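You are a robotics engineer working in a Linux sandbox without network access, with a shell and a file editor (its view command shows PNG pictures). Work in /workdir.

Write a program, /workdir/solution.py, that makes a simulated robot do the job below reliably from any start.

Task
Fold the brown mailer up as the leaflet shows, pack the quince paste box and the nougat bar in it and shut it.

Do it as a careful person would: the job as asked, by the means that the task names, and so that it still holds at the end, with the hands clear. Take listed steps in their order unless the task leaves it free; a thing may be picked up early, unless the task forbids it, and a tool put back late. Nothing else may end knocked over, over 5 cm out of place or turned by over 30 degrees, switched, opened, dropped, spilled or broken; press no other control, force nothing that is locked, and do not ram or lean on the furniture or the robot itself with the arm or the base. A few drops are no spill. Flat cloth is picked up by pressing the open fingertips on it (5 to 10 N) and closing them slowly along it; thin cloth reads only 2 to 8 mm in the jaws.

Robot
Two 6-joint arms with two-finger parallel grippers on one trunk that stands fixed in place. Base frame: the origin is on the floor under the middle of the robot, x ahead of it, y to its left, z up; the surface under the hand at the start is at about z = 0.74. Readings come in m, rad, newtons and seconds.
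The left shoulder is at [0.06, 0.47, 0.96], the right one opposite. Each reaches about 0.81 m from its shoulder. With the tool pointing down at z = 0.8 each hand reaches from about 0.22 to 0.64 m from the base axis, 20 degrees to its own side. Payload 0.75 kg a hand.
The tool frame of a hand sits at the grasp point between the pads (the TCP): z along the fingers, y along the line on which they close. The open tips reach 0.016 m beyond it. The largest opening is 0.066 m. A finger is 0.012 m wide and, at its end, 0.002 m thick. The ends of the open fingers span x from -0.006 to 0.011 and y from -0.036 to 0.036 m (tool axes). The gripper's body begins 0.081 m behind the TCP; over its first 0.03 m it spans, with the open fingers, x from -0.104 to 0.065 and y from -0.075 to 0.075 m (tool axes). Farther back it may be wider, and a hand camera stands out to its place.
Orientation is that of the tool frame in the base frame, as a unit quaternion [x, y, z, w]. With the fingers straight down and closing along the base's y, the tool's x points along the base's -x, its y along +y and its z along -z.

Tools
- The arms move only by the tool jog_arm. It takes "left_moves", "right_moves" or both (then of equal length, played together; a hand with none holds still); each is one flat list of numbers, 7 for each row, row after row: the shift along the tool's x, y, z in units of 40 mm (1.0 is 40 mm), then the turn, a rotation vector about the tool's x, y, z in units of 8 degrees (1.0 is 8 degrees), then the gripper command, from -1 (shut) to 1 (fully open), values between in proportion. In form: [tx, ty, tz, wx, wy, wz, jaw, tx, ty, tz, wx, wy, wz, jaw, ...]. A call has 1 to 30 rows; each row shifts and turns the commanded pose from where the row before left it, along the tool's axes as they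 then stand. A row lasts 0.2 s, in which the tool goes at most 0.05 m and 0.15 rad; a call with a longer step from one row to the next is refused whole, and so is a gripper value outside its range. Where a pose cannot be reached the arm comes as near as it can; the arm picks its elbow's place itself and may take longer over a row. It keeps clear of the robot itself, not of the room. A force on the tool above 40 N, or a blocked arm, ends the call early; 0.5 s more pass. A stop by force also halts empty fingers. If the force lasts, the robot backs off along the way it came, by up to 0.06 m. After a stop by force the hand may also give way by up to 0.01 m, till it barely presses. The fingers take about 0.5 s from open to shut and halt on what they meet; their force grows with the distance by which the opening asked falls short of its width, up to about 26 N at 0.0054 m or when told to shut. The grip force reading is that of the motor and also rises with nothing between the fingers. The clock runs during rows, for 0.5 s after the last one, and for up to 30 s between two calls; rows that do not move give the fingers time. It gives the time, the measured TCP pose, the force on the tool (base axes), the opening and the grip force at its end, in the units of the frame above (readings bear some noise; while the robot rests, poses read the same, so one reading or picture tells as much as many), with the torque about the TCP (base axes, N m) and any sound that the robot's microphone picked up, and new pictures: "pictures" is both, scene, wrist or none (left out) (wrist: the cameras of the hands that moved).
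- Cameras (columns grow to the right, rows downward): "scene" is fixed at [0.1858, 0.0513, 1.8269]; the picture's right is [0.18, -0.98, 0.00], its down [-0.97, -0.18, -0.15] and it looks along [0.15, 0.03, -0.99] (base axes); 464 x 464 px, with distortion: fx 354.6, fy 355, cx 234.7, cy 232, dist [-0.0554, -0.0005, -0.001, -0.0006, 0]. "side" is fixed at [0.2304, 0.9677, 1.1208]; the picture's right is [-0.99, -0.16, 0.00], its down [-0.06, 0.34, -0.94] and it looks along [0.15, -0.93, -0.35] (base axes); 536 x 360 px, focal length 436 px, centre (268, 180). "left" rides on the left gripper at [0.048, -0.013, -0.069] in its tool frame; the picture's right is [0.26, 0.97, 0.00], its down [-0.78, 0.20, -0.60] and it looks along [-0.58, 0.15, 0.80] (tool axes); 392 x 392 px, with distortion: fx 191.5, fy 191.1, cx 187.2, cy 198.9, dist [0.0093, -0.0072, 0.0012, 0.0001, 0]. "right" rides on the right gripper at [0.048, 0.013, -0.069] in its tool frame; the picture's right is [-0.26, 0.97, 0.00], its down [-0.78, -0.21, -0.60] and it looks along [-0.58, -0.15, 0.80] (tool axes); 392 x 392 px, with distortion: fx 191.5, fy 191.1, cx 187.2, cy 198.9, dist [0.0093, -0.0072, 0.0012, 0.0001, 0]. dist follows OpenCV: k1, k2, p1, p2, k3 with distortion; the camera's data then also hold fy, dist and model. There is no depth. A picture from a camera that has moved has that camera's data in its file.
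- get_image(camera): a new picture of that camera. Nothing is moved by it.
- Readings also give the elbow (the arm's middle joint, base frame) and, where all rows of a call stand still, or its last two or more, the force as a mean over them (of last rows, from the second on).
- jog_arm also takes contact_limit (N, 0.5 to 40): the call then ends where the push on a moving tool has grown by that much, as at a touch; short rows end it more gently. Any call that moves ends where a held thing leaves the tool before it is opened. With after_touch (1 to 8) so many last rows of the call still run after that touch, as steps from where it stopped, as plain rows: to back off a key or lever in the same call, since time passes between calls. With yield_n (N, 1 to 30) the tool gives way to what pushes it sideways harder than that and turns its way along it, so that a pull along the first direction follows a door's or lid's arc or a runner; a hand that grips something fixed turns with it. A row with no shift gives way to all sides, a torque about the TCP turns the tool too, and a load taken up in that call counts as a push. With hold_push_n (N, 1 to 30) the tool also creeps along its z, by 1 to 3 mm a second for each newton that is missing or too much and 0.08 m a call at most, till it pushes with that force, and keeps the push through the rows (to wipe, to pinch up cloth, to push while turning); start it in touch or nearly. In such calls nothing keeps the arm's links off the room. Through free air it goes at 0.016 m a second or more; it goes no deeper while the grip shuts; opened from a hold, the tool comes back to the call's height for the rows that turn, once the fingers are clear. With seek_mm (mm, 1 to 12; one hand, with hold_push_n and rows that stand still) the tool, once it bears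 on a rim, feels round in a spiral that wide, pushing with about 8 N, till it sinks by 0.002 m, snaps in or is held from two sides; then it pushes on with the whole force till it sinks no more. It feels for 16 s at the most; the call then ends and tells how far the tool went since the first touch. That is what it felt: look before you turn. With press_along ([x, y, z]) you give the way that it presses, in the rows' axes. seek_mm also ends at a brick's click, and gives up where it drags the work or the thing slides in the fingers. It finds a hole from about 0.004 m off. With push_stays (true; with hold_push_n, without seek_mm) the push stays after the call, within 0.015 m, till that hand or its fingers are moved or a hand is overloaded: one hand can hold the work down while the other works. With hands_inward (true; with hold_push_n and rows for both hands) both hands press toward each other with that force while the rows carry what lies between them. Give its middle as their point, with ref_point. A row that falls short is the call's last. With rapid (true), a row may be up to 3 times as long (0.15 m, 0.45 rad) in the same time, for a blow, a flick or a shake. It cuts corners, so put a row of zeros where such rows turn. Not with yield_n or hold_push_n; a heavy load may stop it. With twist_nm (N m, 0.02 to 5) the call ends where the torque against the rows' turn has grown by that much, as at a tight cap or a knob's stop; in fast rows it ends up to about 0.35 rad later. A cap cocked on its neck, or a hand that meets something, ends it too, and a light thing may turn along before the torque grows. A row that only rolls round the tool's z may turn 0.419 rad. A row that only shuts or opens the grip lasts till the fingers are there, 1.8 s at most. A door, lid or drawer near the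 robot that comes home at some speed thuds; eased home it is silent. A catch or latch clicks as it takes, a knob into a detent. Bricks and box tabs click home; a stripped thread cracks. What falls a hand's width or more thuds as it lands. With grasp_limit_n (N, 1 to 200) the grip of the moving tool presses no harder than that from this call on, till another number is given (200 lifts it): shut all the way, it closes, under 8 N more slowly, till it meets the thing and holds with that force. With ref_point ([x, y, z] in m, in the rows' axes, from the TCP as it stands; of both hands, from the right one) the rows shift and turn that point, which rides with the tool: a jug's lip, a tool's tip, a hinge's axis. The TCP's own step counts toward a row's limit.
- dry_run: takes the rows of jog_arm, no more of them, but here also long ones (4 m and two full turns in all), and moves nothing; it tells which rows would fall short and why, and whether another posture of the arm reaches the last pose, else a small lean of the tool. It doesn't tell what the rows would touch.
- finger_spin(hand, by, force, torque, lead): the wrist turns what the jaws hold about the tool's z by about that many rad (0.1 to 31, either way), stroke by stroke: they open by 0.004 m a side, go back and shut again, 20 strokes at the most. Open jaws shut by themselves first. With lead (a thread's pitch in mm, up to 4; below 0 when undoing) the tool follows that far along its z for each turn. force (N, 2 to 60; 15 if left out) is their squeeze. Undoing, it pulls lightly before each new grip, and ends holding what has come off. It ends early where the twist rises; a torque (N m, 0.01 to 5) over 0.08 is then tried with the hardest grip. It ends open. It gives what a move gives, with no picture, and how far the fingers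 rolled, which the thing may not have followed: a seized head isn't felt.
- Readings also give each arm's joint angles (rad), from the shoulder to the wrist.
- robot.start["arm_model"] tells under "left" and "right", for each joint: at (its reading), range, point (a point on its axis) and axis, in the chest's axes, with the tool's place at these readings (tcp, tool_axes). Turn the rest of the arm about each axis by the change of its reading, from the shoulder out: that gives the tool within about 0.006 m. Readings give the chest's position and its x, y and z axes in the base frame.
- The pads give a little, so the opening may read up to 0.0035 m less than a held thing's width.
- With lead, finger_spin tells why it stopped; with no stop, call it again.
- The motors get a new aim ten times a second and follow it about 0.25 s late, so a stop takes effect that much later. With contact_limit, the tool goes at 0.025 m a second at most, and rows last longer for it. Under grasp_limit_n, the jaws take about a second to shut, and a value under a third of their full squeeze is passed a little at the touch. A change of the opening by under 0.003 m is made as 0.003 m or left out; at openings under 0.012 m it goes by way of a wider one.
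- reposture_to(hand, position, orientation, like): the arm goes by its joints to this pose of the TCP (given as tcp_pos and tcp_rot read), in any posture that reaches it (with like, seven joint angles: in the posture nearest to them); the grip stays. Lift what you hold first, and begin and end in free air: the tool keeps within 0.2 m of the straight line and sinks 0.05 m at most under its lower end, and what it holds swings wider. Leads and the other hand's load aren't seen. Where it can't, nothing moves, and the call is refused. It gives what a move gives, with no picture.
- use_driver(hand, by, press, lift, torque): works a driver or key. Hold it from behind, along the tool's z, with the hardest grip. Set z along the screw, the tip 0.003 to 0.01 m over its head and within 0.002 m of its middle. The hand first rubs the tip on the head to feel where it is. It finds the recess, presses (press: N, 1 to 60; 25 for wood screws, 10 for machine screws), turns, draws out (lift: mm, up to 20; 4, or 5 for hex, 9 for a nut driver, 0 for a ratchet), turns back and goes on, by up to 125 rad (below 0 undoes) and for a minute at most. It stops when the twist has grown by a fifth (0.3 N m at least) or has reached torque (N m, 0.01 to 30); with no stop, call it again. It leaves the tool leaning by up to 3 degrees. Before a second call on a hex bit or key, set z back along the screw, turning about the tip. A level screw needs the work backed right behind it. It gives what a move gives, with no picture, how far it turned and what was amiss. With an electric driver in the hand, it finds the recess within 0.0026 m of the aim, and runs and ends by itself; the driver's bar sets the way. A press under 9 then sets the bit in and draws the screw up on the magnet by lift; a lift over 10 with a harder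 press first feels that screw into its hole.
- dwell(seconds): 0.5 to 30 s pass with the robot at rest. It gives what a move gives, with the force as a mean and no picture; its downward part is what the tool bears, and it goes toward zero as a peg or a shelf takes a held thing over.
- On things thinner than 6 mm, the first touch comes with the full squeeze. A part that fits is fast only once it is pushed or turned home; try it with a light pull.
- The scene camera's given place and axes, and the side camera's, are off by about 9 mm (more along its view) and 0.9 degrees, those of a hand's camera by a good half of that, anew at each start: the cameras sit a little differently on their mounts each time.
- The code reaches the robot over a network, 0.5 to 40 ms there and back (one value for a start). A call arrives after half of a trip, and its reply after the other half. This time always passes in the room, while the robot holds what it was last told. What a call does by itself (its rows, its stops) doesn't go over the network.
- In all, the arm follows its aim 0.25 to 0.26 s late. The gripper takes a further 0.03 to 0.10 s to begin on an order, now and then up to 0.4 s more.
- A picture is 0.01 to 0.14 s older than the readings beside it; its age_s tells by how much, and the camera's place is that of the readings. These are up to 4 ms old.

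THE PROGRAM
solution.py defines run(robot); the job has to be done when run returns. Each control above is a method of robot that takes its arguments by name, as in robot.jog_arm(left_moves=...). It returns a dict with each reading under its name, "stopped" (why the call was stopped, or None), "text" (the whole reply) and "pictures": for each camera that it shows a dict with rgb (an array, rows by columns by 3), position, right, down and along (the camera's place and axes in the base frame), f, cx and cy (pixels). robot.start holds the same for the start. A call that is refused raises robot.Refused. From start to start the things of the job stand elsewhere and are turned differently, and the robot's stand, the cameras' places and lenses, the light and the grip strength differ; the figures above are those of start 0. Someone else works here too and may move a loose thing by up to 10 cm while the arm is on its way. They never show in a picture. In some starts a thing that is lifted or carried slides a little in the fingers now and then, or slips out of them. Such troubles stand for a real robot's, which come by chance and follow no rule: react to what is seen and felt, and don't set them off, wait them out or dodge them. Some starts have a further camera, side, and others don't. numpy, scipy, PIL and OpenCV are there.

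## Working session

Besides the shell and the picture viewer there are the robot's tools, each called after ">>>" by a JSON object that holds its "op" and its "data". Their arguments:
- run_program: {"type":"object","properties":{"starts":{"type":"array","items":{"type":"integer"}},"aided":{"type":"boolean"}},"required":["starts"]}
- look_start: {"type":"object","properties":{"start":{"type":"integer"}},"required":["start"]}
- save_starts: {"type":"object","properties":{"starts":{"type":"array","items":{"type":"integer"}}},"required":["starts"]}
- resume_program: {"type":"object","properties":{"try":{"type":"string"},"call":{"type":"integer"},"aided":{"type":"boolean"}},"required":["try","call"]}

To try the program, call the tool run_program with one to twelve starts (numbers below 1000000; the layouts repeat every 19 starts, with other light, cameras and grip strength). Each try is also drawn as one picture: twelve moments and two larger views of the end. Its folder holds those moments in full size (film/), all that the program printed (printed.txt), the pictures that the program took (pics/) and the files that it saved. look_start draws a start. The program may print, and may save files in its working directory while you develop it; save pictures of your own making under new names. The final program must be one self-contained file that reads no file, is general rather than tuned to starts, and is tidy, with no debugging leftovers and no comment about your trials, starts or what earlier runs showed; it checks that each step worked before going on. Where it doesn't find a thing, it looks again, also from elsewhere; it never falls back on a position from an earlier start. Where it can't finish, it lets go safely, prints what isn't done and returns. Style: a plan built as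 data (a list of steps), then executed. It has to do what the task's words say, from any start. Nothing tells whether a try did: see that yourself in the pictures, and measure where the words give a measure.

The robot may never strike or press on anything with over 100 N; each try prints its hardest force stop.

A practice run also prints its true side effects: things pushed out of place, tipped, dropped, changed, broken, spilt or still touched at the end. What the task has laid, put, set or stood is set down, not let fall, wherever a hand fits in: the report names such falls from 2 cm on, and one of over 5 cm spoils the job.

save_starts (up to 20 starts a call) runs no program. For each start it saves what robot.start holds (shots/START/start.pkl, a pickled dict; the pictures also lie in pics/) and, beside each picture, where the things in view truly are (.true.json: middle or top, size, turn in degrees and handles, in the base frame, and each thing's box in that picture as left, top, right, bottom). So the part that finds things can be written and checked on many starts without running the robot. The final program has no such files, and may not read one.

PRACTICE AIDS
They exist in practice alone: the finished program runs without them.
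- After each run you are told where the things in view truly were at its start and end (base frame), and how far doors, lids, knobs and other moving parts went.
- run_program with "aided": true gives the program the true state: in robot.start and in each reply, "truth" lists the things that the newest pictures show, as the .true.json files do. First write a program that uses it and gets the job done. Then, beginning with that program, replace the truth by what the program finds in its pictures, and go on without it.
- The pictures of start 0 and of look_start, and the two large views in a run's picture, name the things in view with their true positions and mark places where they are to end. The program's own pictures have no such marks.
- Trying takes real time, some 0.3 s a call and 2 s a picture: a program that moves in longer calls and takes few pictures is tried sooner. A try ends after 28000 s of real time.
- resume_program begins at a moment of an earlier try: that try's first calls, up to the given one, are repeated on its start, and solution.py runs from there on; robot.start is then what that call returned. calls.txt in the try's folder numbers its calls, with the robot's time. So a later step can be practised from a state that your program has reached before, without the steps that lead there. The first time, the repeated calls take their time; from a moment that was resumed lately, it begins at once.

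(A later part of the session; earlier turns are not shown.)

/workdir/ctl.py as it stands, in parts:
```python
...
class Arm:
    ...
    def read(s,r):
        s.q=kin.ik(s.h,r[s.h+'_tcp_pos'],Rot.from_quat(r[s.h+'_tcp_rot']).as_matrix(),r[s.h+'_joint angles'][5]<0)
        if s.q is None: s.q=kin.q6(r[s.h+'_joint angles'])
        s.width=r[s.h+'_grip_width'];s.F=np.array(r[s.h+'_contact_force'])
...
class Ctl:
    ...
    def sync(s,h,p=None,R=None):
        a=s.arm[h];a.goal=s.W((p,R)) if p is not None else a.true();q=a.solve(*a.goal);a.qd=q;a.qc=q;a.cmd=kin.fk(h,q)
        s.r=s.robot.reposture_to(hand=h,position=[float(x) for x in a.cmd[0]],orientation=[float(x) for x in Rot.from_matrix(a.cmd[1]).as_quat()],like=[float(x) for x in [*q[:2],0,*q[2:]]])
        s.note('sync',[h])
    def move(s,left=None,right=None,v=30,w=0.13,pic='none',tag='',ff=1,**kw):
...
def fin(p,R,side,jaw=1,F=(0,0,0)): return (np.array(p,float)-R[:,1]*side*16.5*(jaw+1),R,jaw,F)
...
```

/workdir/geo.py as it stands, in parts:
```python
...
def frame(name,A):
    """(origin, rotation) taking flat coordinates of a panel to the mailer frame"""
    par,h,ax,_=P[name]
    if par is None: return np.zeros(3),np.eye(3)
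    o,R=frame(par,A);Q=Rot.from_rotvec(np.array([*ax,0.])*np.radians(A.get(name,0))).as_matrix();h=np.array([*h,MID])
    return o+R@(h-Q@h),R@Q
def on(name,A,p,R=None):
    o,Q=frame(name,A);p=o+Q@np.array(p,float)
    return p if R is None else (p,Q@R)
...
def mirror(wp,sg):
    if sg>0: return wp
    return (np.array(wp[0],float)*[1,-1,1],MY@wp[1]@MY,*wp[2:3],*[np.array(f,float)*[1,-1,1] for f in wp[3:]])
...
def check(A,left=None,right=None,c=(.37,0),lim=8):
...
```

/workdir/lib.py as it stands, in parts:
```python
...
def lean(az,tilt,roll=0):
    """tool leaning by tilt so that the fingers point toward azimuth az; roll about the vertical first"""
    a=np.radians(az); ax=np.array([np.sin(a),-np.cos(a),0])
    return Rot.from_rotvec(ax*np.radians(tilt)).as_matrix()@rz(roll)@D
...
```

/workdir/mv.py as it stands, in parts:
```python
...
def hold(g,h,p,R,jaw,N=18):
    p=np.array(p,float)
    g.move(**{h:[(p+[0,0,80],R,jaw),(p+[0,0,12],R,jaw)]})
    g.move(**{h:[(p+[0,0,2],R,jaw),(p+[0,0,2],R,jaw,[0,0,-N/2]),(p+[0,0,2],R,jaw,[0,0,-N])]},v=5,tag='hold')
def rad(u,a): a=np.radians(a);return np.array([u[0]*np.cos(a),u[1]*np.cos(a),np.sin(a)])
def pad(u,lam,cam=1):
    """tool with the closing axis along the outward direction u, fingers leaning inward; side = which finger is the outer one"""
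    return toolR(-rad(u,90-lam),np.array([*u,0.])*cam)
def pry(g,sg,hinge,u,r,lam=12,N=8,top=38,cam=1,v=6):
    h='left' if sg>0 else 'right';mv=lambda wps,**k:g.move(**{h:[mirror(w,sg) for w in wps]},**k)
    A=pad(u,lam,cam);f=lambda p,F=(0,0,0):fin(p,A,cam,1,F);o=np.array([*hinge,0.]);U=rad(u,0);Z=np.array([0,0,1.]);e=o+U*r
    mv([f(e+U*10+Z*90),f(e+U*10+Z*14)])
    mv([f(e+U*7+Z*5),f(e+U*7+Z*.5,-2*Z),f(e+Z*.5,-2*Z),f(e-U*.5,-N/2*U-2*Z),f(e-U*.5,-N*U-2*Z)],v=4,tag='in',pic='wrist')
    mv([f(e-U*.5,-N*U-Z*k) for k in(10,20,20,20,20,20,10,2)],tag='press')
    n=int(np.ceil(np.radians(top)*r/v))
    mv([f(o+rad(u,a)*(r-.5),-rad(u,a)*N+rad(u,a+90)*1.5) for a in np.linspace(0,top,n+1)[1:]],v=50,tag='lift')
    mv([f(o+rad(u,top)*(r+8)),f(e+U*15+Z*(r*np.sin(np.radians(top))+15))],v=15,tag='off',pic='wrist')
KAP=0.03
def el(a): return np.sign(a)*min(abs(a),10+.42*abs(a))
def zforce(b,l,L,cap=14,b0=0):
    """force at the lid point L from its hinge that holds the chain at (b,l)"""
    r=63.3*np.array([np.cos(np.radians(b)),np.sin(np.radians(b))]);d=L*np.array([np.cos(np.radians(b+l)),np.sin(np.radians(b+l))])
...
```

```bash
cd /workdir; grep -E " in | off " runs/020_start7/out.txt | cut -c1-170
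```

```text
13 in L[83, 108, 6] e[0.7, 1.3, 0.5] F[-3, 10, 12] | M[0, 0, 1] y0 t0 
19 off L[82, 120, 27] e[0.2, 0.0, 0.5] F[6, -5, -3] | M[0, 0, 1] y0 t0 
23 in L[83, 107, 1] e[1.1, 0.6, 0.2] F[-4, 12, 11] | M[0, 0, 1] y0 t0 
30 off L[82, 120, 23] e[0.1, 0.5, 1.0] F[6, -5, -2] | M[1, -1, 1] y0 t0 
34 in L[84, 109, 12] e[2.1, 0.6, 1.1] F[-3, 7, 4] | M[0, -1, 1] y0 t0 
41 off L[82, 122, 32] e[0.2, 0.4, -0.3] F[6, -4, -4] | M[1, -1, 1] y-1 t0 
45 in L[85, 111, 18] e[3.5, -0.2, 1.5] F[-5, 10, 14] | M[0, -1, 1] y-1 t0 
51 off L[82, 124, 37] e[-0.3, -0.0, -0.3] F[5, -4, -5] | M[0, -1, 1] y-1 t0 
56 in L[82, 106, 7] e[0.4, -1.1, 0.7] F[-6, 16, 11] | M[0, -1, 1] y-1 t0 
62 off L[83, 120, 27] e[0.8, -0.4, 0.2] F[5, -4, -3] | M[1, -1, 1] y-1 t0 
67 in L[84, 110, 6] e[2.0, 3.3, 0.6] F[-6, 9, 13] | M[1, -1, 1] y-1 t0 
68 off L[83, 120, 27] e[0.6, 0.4, -0.2] F[6, -4, -3] | M[1, -1, 1] y-1 t0 LBE=1
73 in L[87, 107, 7] e[1.5, 0.2, 1.1] F[-4, 10, 11] | M[1, -1, 1] y-1 t0 LBE=1
79 off L[87, 120, 27] e[1.4, 0.2, -0.1] F[6, -4, -3] | M[1, -1, 1] y-1 t0 
84 in L[87, 108, 7] e[1.5, 1.2, 1.1] F[-4, 12, 12] | M[1, -1, 1] y-1 t0 
90 off L[86, 119, 27] e[0.3, -0.9, 0.4] F[6, -5, -4] | M[1, -2, 1] y-1 t0 
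94 in L[87, 106, 5] e[4.8, -0.8, 9.6] F[-4, 4, 6] STOP stopped in row 13 (left hand): the force on the tool passed its limit at 41 N (the readings are from | M[1, -2, 1] 
96 off L[86, 114, 28] e[4.4, -5.5, 11.4] F[6, -6, -3] | M[3, -3, 1] y-1 t0 
101 in L[81, 107, 23] e[-1.0, -8.3, 2.3] F[-3, 4, 2] | M[3, -9, 1] y-1 t0 
103 off L[86, 124, 53] e[3.6, -3.8, 10.5] F[5, -4, -5] | M[3, -9, 1] y-1 t0 
```

```bash
cd /workdir
python3 - <<'E'
s=open('mv.py').read()
a=s.index('def pry(');b=s.index('KAP=')
s=s[:a]+'''Z=np.array([0,0,1.])
def pry(g,sg,hinge,u,r,lam=12,N=10,top=38,cam=1,v=8,turn=0):
    h='left' if sg>0 else 'right';mv=lambda wps,**k:g.move(**{h:[mirror(w,sg) for w in wps]},**k)
    f=lambda p,F=(0,0,0),t=0:fin(p,pad(u,lam-t,cam),cam,1,F);o=np.array([*hinge,0.]);U=rad(u,0);e=o+U*r
    mv([f(e+U*10+Z*90),f(e+U*8+Z*12)])
    mv([f(e+U*5+Z*4),f(e+U*5,-2*Z),f(e+U*4-Z,-8*Z),f(e-Z,-4*Z-4*U),f(e-U-Z,-N*U-4*Z)]+[f(e-U-Z,-N*U-Z*k) for k in(13,26,26,13,5)],v=3,tag='in',pic='wrist')
    n=int(np.ceil(np.radians(top)*r/v))
    mv([f(o+rad(u,a)*(r-1),-rad(u,a)*N+rad(u,a+90)*1.5*a/top,turn*a/top) for a in np.linspace(0,top,n+1)[1:]],v=50,tag='lift')
    mv([f(o+rad(u,top)*(r+8),t=turn),f(e+U*15+Z*(r*np.sin(np.radians(top))+15))],v=15,tag='off',pic='wrist')
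def stand(az,tilt,roll): return lean(az,tilt,roll)
'''+s[b:]
open('mv.py','w').write(s)
s=open('runs/018_start7/solution.py').read()
s=s.replace("""    g.sync('right',[-15,-100,150],H);g.sync('left',[150,200,150],D)
    hold(g,'right',[-15,-15,0],H,1,20)
    pry(g,1,(182,82),(0,1),52.4,12,8,35)
""","""    H0=lean(90,30,90)
    g.sync('right',[150,-100,150],H0);g.sync('left',[150,200,150],D)
    hold(g,'right',[175,-55,3],H0,1,20)
    pry(g,1,(182,82),(0,1),52.4,12,10,35)
""").replace("""    R0=frame(""","""    g.move(right=[([175,-55,5],H0,1),([175,-65,40],H0,1),([-15,-30,60],H,1)],w=.14)
    hold(g,'right',[-15,-15,0],H,1,20)
    R0=frame(""",1)
open('solution.py','w').write(s)
from mv import *
for r in(90,-90): print(r,check({},fin([182,134,0],pad((0,1),12),1),([175,-55,5],lean(90,30,r),1),(.348,.02)),lean(90,30,r)[:,0])
E
```

```text
90 L:m12 q3=55 q456=[11, 62, 28] f+/wingL=-0 f+/table=-0 R:m8 q3=51 q456=[31, 53, -70] f+/lid=-1 f+/table=2 f-/lid=-1 f-/table=2 hands rail/dummy=53 [-0.    -0.866 -0.5  ]
-90 L:m12 q3=55 q456=[11, 62, 28] f+/wingL=-0 f+/table=-0 R:m8 q3=53 q456=[31, 52, 108] f+/lid=-1 f+/table=2 f-/lid=-1 f-/table=2 hands rail/cam=86 [-0.     0.866  0.5  ]
```

>>> {"op": "run_program", "data": {"starts": [7], "aided": true}}

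```text
start 7: the program ran to its end; ended at 86 s after 41 calls; force stops 0; side effects: none; picture: runs/021_start7/film.png
truly, at the start (base frame, m): brown mailer middle [0.348, 0.02, 0.741], turned -90.0 degrees; quince paste box middle [0.379, -0.353, 0.749], turned -91.0 degrees; brown mailer inside top [0.352, 0.02, 0.743], turned -90.0 degrees; nougat bar middle [0.384, 0.422, 0.749], turned 41.0 degrees; brown mailer left inner wall middle [0.348, 0.214, 0.741], turned to 0.0 degrees (shut 90.0, open 0.0); brown mailer left wall top middle [0.348, 0.18, 0.741], turned to 0.0 degrees (shut 90.0, open 0.0); brown mailer left back ear middle [0.435, 0.135, 0.741], turned to 0.0 degrees (shut 90.0, open 0.0); brown mailer left outer wall middle [0.348, 0.145, 0.741], turned to -0.0 degrees (shut 90.0, open 0.0); brown mailer left lid wing middle [0.523, 0.125, 0.741], turned to 0.0 degrees (shut 90.0, open 0.0); brown mailer left front ear middle [0.261, 0.135, 0.741], turned to -0.0 degrees (shut 90.0, open 0.0); brown mailer back wall middle [0.436, 0.02, 0.741], turned to -0.0 degrees (shut 90.0, open 0.0); brown mailer right front ear middle [0.261, -0.095, 0.741], turned to -0.0 degrees (shut 90.0, open 0.0); brown mailer right outer wall middle [0.348, -0.105, 0.741], turned to -0.0 degrees (shut 90.0, open 0.0); brown mailer lid middle [0.522, 0.02, 0.741], turned to -0.0 degrees (shut 90.0, open 0.0); brown mailer right wall top middle [0.348, -0.14, 0.741], turned to 0.0 degrees (shut 90.0, open 0.0); brown mailer front wall middle [0.26, 0.02, 0.741], turned to 0.0 degrees (shut 90.0, open 0.0)
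truly, at the end (base frame, m): brown mailer middle [0.337, 0.023, 0.741], turned -90.0 degrees; quince paste box middle [0.379, -0.353, 0.749], turned -91.0 degrees; brown mailer inside top [0.341, 0.023, 0.743], turned -90.0 degrees; nougat bar middle [0.384, 0.422, 0.749], turned 41.0 degrees; brown mailer left lid wing middle [0.449, 0.128, 0.84], turned to 9.5 degrees (shut 90.0, open 0.0); brown mailer left back ear middle [0.401, 0.138, 0.771], turned to -1.2 degrees (shut 90.0, open 0.0); brown mailer left inner wall middle [0.337, 0.217, 0.742], turned to -0.0 degrees (shut 90.0, open 0.0); brown mailer left wall top middle [0.337, 0.183, 0.742], turned to -0.0 degrees (shut 90.0, open 0.0); brown mailer right inner wall middle [0.338, -0.171, 0.742], turned to -0.0 degrees (shut 90.0, open 0.0); brown mailer left outer wall middle [0.337, 0.148, 0.742], turned to 0.2 degrees (shut 90.0, open 0.0); brown mailer right wall top middle [0.338, -0.137, 0.742], turned to 0.0 degrees (shut 90.0, open 0.0); brown mailer lid middle [0.452, 0.023, 0.837], turned to -37.3 degrees (shut 90.0, open 0.0); brown mailer right outer wall middle [0.338, -0.102, 0.742], turned to 0.0 degrees (shut 90.0, open 0.0); brown mailer tuck flap middle [0.516, 0.024, 0.889], turned to 0.1 degrees (shut 90.0, open 0.0); brown mailer right back ear middle [0.402, -0.092, 0.771], turned to -1.2 degrees (shut 90.0, open 0.0); brown mailer right front ear middle [0.251, -0.092, 0.742], turned to 0.1 degrees (shut 90.0, open 0.0)
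truly, parts that move: brown mailer left inner wall turns from 90 (shut) to 0 (open) degrees: 0 at the start, 0 to 0 on the way, -0 at the end; brown mailer left wall top turns from 90 (shut) to 0 (open) degrees: 0 at the start, 0 to 0 on the way, -0 at the end; brown mailer left back ear turns from 90 (shut) to 0 (open) degrees: 0 at the start, -7.3 to 0 on the way, -1.2 at the end; brown mailer left outer wall turns from 90 (shut) to 0 (open) degrees: -0 at the start, -0 to 0.3 on the way, 0.2 at the end; brown mailer left lid wing turns from 90 (shut) to 0 (open) degrees: 0 at the start, -0.8 to 47.6 on the way, 9.5 at the end; brown mailer left front ear turns from 90 (shut) to 0 (open) degrees: -0 at the start, -0 to 0.3 on the way, 0.3 at the end; brown mailer back wall turns from 90 (shut) to 0 (open) degrees: -0 at the start, -0.1 to 139.7 on the way, 80.3 at the end; brown mailer right front ear turns from 90 (shut) to 0 (open) degrees: -0 at the start, -0 to 0.2 on the way, 0.1 at the end
```

```bash
cd /workdir; cut -c1-170 runs/021_start7/out.txt
```

```text
2 sync R[148, -101, 146] e[-1.8, -0.7, -4.4] F[1, 1, 2] | M0 
4 sync L[144, 202, 144] e[-5.6, 2.0, -6.3] F[-6, 4, -1] | M0 
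5  R[173, -54, 14] e[-1.8, 0.9, -1.3] F[-8, -6, 2] | M0 
7 hold R[175, -53, 5] e[-0.2, 2.0, -0.4] F[2, 1, 17] | M[0, 0, 1] y0 t0 
9  L[181, 110, 18] e[-1.2, -0.2, -0.7] F[2, -1, 1] | M[0, 0, 1] y0 t0 
12 in L[183, 102, 6] e[0.7, 0.9, 0.3] F[-2, 11, 11] | M[0, 0, 1] y0 t0 
14 lift L[183, 95, 34] e[1.0, 2.7, -2.6] F[-2, 11, 0] | M[0, 0, 1] y0 t0 LLW=30
15 off L[183, 116, 54] e[1.3, -1.1, 1.9] F[11, -6, -2] | M[0, 0, 1] y0 t0 LLW=10
17  L[182, 121, 28] e[0.0, 0.2, 0.1] F[-6, 2, 2] | M[0, 0, 1] y0 t0 LLW=10
18 under L[183, 99, 23] e[0.8, 1.4, -0.8] F[-7, 5, 2] | M[0, 0, 1] y0 t0 LLW=12
20 up L[182, 87, 49] e[0.2, 3.2, -1.5] F[0, 0, -6] | M[0, 0, 1] y0 t0 LLW=44
23 slide L[183, 87, 18] e[1.2, 1.9, -1.3] F[-7, 5, 2] | M[0, 0, 1] y0 t0 LLW=41
24 pinch L[184, 92, 12] e[2.1, -0.3, -0.2] F[3, -2, 2] | M[0, 0, 1] y0 t0 LLW=48
28  R[-15, -31, 61] e[0.1, -1.0, 0.5] F[4, 9, -2] | M[0, 0, 1] y0 t0 LLW=47
29  R[-16, -15, 12] e[-0.8, 0.3, -0.1] F[1, 2, 2] | M[0, 0, 1] y0 t0 LLW=47
30 hold R[-16, -15, 1] e[-1.4, -0.3, -0.6] F[5, 10, 25] | M0 LLW=47
32 b15 l-8 w45 L[178, 94, 32] e[0.0, 1.6, -3.5] F[10, -5, -7] | M[-1, 1, 0] y1 t0 BW=10 L=-2 LLW=45
width 0.0018
33 b35 l-15 w35 L[165, 98, 62] e[0.8, 3.8, -5.4] F[10, -3, -8] | M[-2, 1, 0] y1 t0 BW=25 L=-2 LLW=36
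width 0.0018
35 b60 l-20 w18 L[136, 101, 96] e[3.3, 4.6, -3.5] F[5, -1, 0] | M[-3, 1, 0] y1 t0 BW=47 L=-2 LLW=18
width 0.0024
37 b80 l-20 w5 L[102, 101, 117] e[4.5, 4.4, -1.0] F[6, -2, 2] | M[-3, 1, 0] y2 t0 BW=67 L=-3 LLW=6
width 0.0021
39 b102 l-20 w0 L[58, 100, 128] e[5.7, 3.3, 2.5] F[8, -2, -4] | M[-3, 1, 0] y2 t0 BW=89 L=-4
width 0.0021
   M[-4, 1, 1] y2 t0 BW=90 L=-4
50 back L[134, 101, 98] e[1.0, 3.6, -3.2] F[-6, 4, 3] | M[-3, 0, 0] y1 t0 BW=50
52 open L[135, 66, 102] e[0.1, 0.0, -1.3] F[-5, 3, 2] | M[-3, 0, 0] y1 t0 BW=46 LLW=10
54 pinch L[135, 66, 101] e[0.6, -0.3, -2.5] F[-4, 3, 1] | M[-3, 0, 0] y1 t0 BW=50 LLW=7
55 b57 l-15 F[-7.  0. -8.] L[140, 66, 96] e[0.5, 0.3, -2.4] F[3, 0, 8] | M[-3, 0, 0] y1 t0 BW=52 L=-9 LLW=7
width 0.0018
57 b68 l-35 F[-6.  0. -6.] L[138, 69, 93] e[2.9, 2.7, -3.1] F[9, -2, 4] | M[-5, 0, 0] y2 t0 BW=58 L=-22 LLW=6
width 0.0021
58 b80 l-50 F[-6.  0. -6.] L[126, 69, 96] e[1.9, 2.6, -0.2] F[12, -3, 0] | M[-5, 0, 0] y3 t0 BW=71 L=-38 LLW=6
width 0.0021
59 b96 l-60 F[-6.  0. -7.] L[104, 68, 104] e[1.0, 1.7, 1.1] F[11, -2, 2] | M[-5, 0, 0] y3 t0 BW=89 L=-52 LLW=6
width 0.0018
61 b114 l-66 F[-4.  0. -9.] L[74, 66, 110] e[-0.8, 0.1, 2.0] F[9, -3, 3] | M[-5, 0, 0] y3 t0 BW=109 L=-61 LLW=5
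width 0.0018
   M[-5, 0, 0] y3 t0 BW=109 L=-61 LLW=5
64 holder off R[-45, -200, 150] e[0.4, 0.1, 0.2] F[4, 4, 0] | M[-8, 0, 1] y2 t0 BW=109 L=-61 LLW=6
66 b130 l-70 F[ -3.   0. -10.] L[45, 65, 109] e[-3.3, -1.4, 2.2] F[4, -1, 5] | M[-9, 1, 1] y1 t0 BW=126 L=-67 LLW=6
width 0.0018
67 b148 l-75 F[ -0.   0. -11.] L[22, 64, 105] e[-0.3, -1.7, 7.9] F[2, -2, 10] | M[-9, 1, 1] y1 t0 BW=138 L=-67 LBE=-4 LLW=5
width 0.0021
   M[-9, 1, 1] y1 t0 BW=138 L=-67 LBE=-4 LLW=5
   M[-10, 1, 1] y1 t0 BW=140 L=-67 LBE=-7 LLW=6
83 ease L[106, 66, 108] e[-0.6, 0.2, -1.1] F[-5, 3, 3] | M[-11, 3, 1] y0 t0 BW=80 L=-37 LBE=-1 LLW=7 RBE=-1
86 open L[106, 168, 110] e[-0.8, -1.5, 1.2] F[5, -1, -5] | M[-11, 3, 0] y0 t0 L=-37 LBE=-1 LLW=10 RBE=-1
   M[-11, 3, 0] y0 t0 L=-37 LBE=-1 LLW=10 RBE=-1
```

```bash
cd /workdir
python3 - <<'E'
from mv import *
A=dict(back=82,lid=-38);u=(-1,0);c=(.41,.02)
for roll in(90,-90):
  for cam in(1,-1):
    for yp in(-25,25):
      H=lean(90,25,roll);print('roll',roll,'cam',cam,yp,'tool x',pad(u,12,cam)[:,0].round(1))
      print('  pry',check(A,fin([-118,yp,0.5],pad(u,12,cam),cam),([0,-62,6],H,1),c,5))
      print('  sco',check(A,fin([-128,yp,2],pad(u,30,cam),cam),([25,-62,6],H,-.6),c,5))
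      B=dict(A,front=148);p=on('front',B,[-104,yp,0])
      print('  end',check(B,fin(p,pad(u,15,cam),cam,0),([25,-62,6],H,-.6),c,5))
E
```

```text
roll 90 cam 1 -25 tool x [-0. -1.  0.]
  pry L:m12 q3=73 q456=[-13, 54, 163] f+/front=0 f+/table=0 R:m25 q3=84 q456=[30, 37, -68] f+/floor=1 f+/table=4 f-/floor=1 f-/bearR=4 f-/table=4 rail/wingR=2 hands cam/rail=-0
  sco L:m3 q3=82 q456=[-39, 50, -172] f+/table=1 R:m22 q3=78 q456=[29, 41, -68] f+/floor=1 f+/table=4 f-/floor=1 f-/table=4 rail/lid=-5 rail/wingR=-18 hands f-/rail=30
  end L:m16 q3=58 q456=[-15, 61, 154] f+/front=-0 R:m22 q3=78 q456=[29, 41, -68] f+/floor=1 f+/table=4 f-/floor=1 f-/table=4 rail/lid=-5 rail/wingR=-18 hands rail/dummy=-36
roll 90 cam 1 25 tool x [-0. -1.  0.]
  pry L:m13 q3=88 q456=[-15, 46, 162] f+/front=0 f+/table=0 R:m25 q3=84 q456=[30, 37, -68] f+/floor=1 f+/table=4 f-/floor=1 f-/bearR=4 f-/table=4 rail/wingR=2 hands rail/dummy=9
  sco L:m8 q3=97 q456=[-44, 43, -167] f+/table=1 R:m22 q3=78 q456=[29, 41, -68] f+/floor=1 f+/table=4 f-/floor=1 f-/table=4 rail/lid=-5 rail/wingR=-18 hands f-/f+=60
  end L:m21 q3=75 q456=[-16, 52, 154] f+/front=-0 R:m22 q3=78 q456=[29, 41, -68] f+/floor=1 f+/table=4 f-/floor=1 f-/table=4 rail/lid=-5 rail/wingR=-18 hands cam/dummy=-6
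roll 90 cam -1 -25 tool x [ 0.  1. -0.]
  pry L:m20 q3=70 q456=[-13, 55, -18] f-/front=0 f-/table=0 R:m25 q3=84 q456=[30, 37, -68] f+/floor=1 f+/table=4 f-/floor=1 f-/bearR=4 f-/table=4 rail/wingR=2 hands f+/f+=-12
  sco L:m23 q3=80 q456=[-38, 51, 7] f-/table=1 R:m22 q3=78 q456=[29, 41, -68] f+/floor=1 f+/table=4 f-/floor=1 f-/table=4 rail/lid=-5 rail/wingR=-18 hands f+/rail=29
  end L:m15 q3=55 q456=[-14, 62, -26] f-/front=-0 R:m22 q3=78 q456=[29, 41, -68] f+/floor=1 f+/table=4 f-/floor=1 f-/table=4 rail/lid=-5 rail/wingR=-18 hands rail/dummy=-39
roll 90 cam -1 25 tool x [ 0.  1. -0.]
  pry L:m28 q3=86 q456=[-15, 47, -18] f-/front=0 f-/table=0 R:m25 q3=84 q456=[30, 37, -68] f+/floor=1 f+/table=4 f-/floor=1 f-/bearR=4 f-/table=4 rail/wingR=2 hands dummy/rail=1
  sco L:m30 q3=95 q456=[-43, 44, 13] f-/table=1 R:m22 q3=78 q456=[29, 41, -68] f+/floor=1 f+/table=4 f-/floor=1 f-/table=4 rail/lid=-5 rail/wingR=-18 hands f+/body=56
  end L:m24 q3=73 q456=[-15, 53, -26] f-/front=-0 R:m22 q3=78 q456=[29, 41, -68] f+/floor=1 f+/table=4 f-/floor=1 f-/table=4 rail/lid=-5 rail/wingR=-18 hands dummy/body=-15
roll -90 cam 1 -25 tool x [-0. -1.  0.]
  pry L:m12 q3=73 q456=[-13, 54, 163] f+/front=0 f+/table=0 R:m25 q3=85 q456=[31, 36, 111] f+/floor=1 f+/bearR=3 f+/table=4 f-/floor=1 f-/table=4 rail/wingR=2 hands cam/rail=-0
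  sco L:m3 q3=82 q456=[-39, 50, -172] f+/table=1 R:m22 q3=79 q456=[29, 40, 111] f+/floor=1 f+/bearR=5 f+/table=4 f-/floor=1 f-/table=4 rail/lid=-5 rail/wingR=-18 hands f-/rail=34
  end L:m16 q3=58 q456=[-15, 61, 154] f+/front=-0 R:m22 q3=79 q456=[29, 40, 111] f+/floor=1 f+/bearR=5 f+/table=4 f-/floor=1 f-/table=4 rail/lid=-5 rail/wingR=-18 hands cam/rail=-4
roll -90 cam 1 25 tool x [-0. -1.  0.]
  pry L:m13 q3=88 q456=[-15, 46, 162] f+/front=0 f+/table=0 R:m25 q3=85 q456=[31, 36, 111] f+/floor=1 f+/bearR=3 f+/table=4 f-/floor=1 f-/table=4 rail/wingR=2 hands cam/f-=37
  sco L:m8 q3=97 q456=[-44, 43, -167] f+/table=1 R:m22 q3=79 q456=[29, 40, 111] f+/floor=1 f+/bearR=5 f+/table=4 f-/floor=1 f-/table=4 rail/lid=-5 rail/wingR=-18 hands f-/f-=60
  end L:m21 q3=75 q456=[-16, 52, 154] f+/front=-0 R:m22 q3=79 q456=[29, 40, 111] f+/floor=1 f+/bearR=5 f+/table=4 f-/floor=1 f-/table=4 rail/lid=-5 rail/wingR=-18 hands cam/cam=19
roll -90 cam -1 -25 tool x [ 0.  1. -0.]
  pry L:m20 q3=70 q456=[-13, 55, -18] f-/front=0 f-/table=0 R:m25 q3=85 q456=[31, 36, 111] f+/floor=1 f+/bearR=3 f+/table=4 f-/floor=1 f-/table=4 rail/wingR=2 hands dummy/rail=1
  sco L:m23 q3=80 q456=[-38, 51, 7] f-/table=1 R:m22 q3=79 q456=[29, 40, 111] f+/floor=1 f+/bearR=5 f+/table=4 f-/floor=1 f-/table=4 rail/lid=-5 rail/wingR=-18 hands f+/rail=29
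  end L:m15 q3=55 q456=[-14, 62, -26] f-/front=-0 R:m22 q3=79 q456=[29, 40, 111] f+/floor=1 f+/bearR=5 f+/table=4 f-/floor=1 f-/table=4 rail/lid=-5 rail/wingR=-18 hands dummy/body=-15
roll -90 cam -1 25 tool x [ 0.  1. -0.]
  pry L:m28 q3=86 q456=[-15, 47, -18] f-/front=0 f-/table=0 R:m25 q3=85 q456=[31, 36, 111] f+/floor=1 f+/bearR=3 f+/table=4 f-/floor=1 f-/table=4 rail/wingR=2 hands dummy/rail=1
  sco L:m30 q3=95 q456=[-43, 44, 13] f-/table=1 R:m22 q3=79 q456=[29, 40, 111] f+/floor=1 f+/bearR=5 f+/table=4 f-/floor=1 f-/table=4 rail/lid=-5 rail/wingR=-18 hands f+/f-=60
  end L:m24 q3=73 q456=[-15, 53, -26] f-/front=-0 R:m22 q3=79 q456=[29, 40, 111] f+/floor=1 f+/bearR=5 f+/table=4 f-/floor=1 f-/table=4 rail/lid=-5 rail/wingR=-18 hands dummy/body=0
```

```bash
cd /workdir
python3 - <<'E'
from mv import *
A=dict(back=48,lid=0);u=(-1,0);c=(.41,.03);cam=-1
H=([34,-58,6],lean(90,25,-90),.2)
print('  pry',check(A,fin([-118,-22,0.5],pad(u,12,cam),cam),H,c,10))
print('  pry2',check(dict(A,front=35),fin([-106,-22,35],pad(u,12,cam),cam),H,c,10))
for sig in(0,15):
  T=rx(-sig)
  print('  sco',check(dict(A,front=13),fin([-128,35,3],T@pad(u,28,cam),cam),H,c,10))
  for a,lam,j in((60,28,1),(90,25,1),(120,20,.6),(148,15,0)):
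      B=dict(A,front=a);p=on('front',B,[-104,35,0])
      print('  ',a,check(B,fin(p,T@pad(u,lam,cam),cam,j),H,c,10))
E
```

```text
  pry L:m22 q3=75 q456=[-14, 53, -17] f-/front=0 f-/table=0 R:m19 q3=73 q456=[28, 42, 114] f+/floor=1 f+/back=0 f+/bearR=6 f+/table=4 f-/floor=1 f-/table=4 rail/wingR=7 hands f+/rail=15
  pry2 L:m25 q3=73 q456=[-13, 58, -20] f-/front=-1 R:m19 q3=73 q456=[28, 42, 114] f+/floor=1 f+/back=0 f+/bearR=6 f+/table=4 f-/floor=1 f-/table=4 rail/wingR=7 hands f+/rail=18
  sco L:m33 q3=99 q456=[-42, 41, 11] f-/table=2 rail/deck=9 R:m19 q3=73 q456=[28, 42, 114] f+/floor=1 f+/back=0 f+/bearR=6 f+/table=4 f-/floor=1 f-/table=4 rail/wingR=7 hands f+/f-=54
   60 L:m35 q3=94 q456=[-37, 45, -1] f-/front=-0 R:m19 q3=73 q456=[28, 42, 114] f+/floor=1 f+/back=0 f+/bearR=6 f+/table=4 f-/floor=1 f-/table=4 rail/wingR=7 hands f+/f-=49
   90 L:m34 q3=89 q456=[-31, 46, -10] f-/front=-0 R:m19 q3=73 q456=[28, 42, 114] f+/floor=1 f+/back=0 f+/bearR=6 f+/table=4 f-/floor=1 f-/table=4 rail/wingR=7 hands dummy/body=40
   120 L:m31 q3=83 q456=[-23, 48, -19] f-/front=-0 R:m19 q3=73 q456=[28, 42, 114] f+/floor=1 f+/back=0 f+/bearR=6 f+/table=4 f-/floor=1 f-/table=4 rail/wingR=7 hands dummy/body=18
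   148 L:m27 q3=79 q456=[-16, 50, -26] f-/front=0 R:m19 q3=73 q456=[28, 42, 114] f+/floor=1 f+/back=0 f+/bearR=6 f+/table=4 f-/floor=1 f-/front=2 f-/fearR=2 f-/table=4 rail/wingR=7 hands dummy/body=7
  sco L:m38 q3=112 q456=[-62, 23, 36] f-/table=1 rail/deck=9 R:m19 q3=73 q456=[28, 42, 114] f+/floor=1 f+/back=0 f+/bearR=6 f+/table=4 f-/floor=1 f-/table=4 rail/wingR=7 hands f+/f-=72
   60 L:m41 q3=107 q456=[-46, 25, 14] f-/front=-2 R:m19 q3=73 q456=[28, 42, 114] f+/floor=1 f+/back=0 f+/bearR=6 f+/table=4 f-/floor=1 f-/table=4 rail/wingR=7 hands f+/cam=55
   90 L:m40 q3=102 q456=[-32, 25, -4] f-/front=-0 R:m19 q3=73 q456=[28, 42, 114] f+/floor=1 f+/back=0 f+/bearR=6 f+/table=4 f-/floor=1 f-/table=4 rail/wingR=7 hands f+/cam=53
   120 L:m37 q3=97 q456=[-16, 27, -22] f-/front=-1 R:m19 q3=73 q456=[28, 42, 114] f+/floor=1 f+/back=0 f+/bearR=6 f+/table=4 f-/floor=1 f-/table=4 rail/wingR=7 hands dummy/cam=48
   148 L:m33 q3=92 q456=[-5, 30, -34] f-/front=-1 R:m19 q3=73 q456=[28, 42, 114] f+/floor=1 f+/back=0 f+/bearR=6 f+/table=4 f-/floor=1 f-/front=2 f-/fearR=2 f-/table=4 rail/wingR=7 hands dummy/cam=43
```

```bash
cd /workdir && ls && ls runs
```

```text
S.npy
__pycache__
cal7.pkl
cal9.pkl
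ctl.py
deck.py
errm.py
errm2.py
errm3.py
fits.pkl
flat.py
fr.py
fr2.py
fr3.py
geo.py
kin.py
lib.py
mkcal.py
mont.py
mv.py
pics
refine.py
runs
shots
solution.py
start0
t1.py
up.py
v
vis.py
002_start0
003_start0
004_start7
005_start7
005_start9
006_start7
007_start7
008_start7
009_start7
010_start7
011_start7
012_start7
013_start7
014_start12
014_start7
015_start7
016_start7
017_start7
018_start7
019_start7
020_start7
021_start7
```

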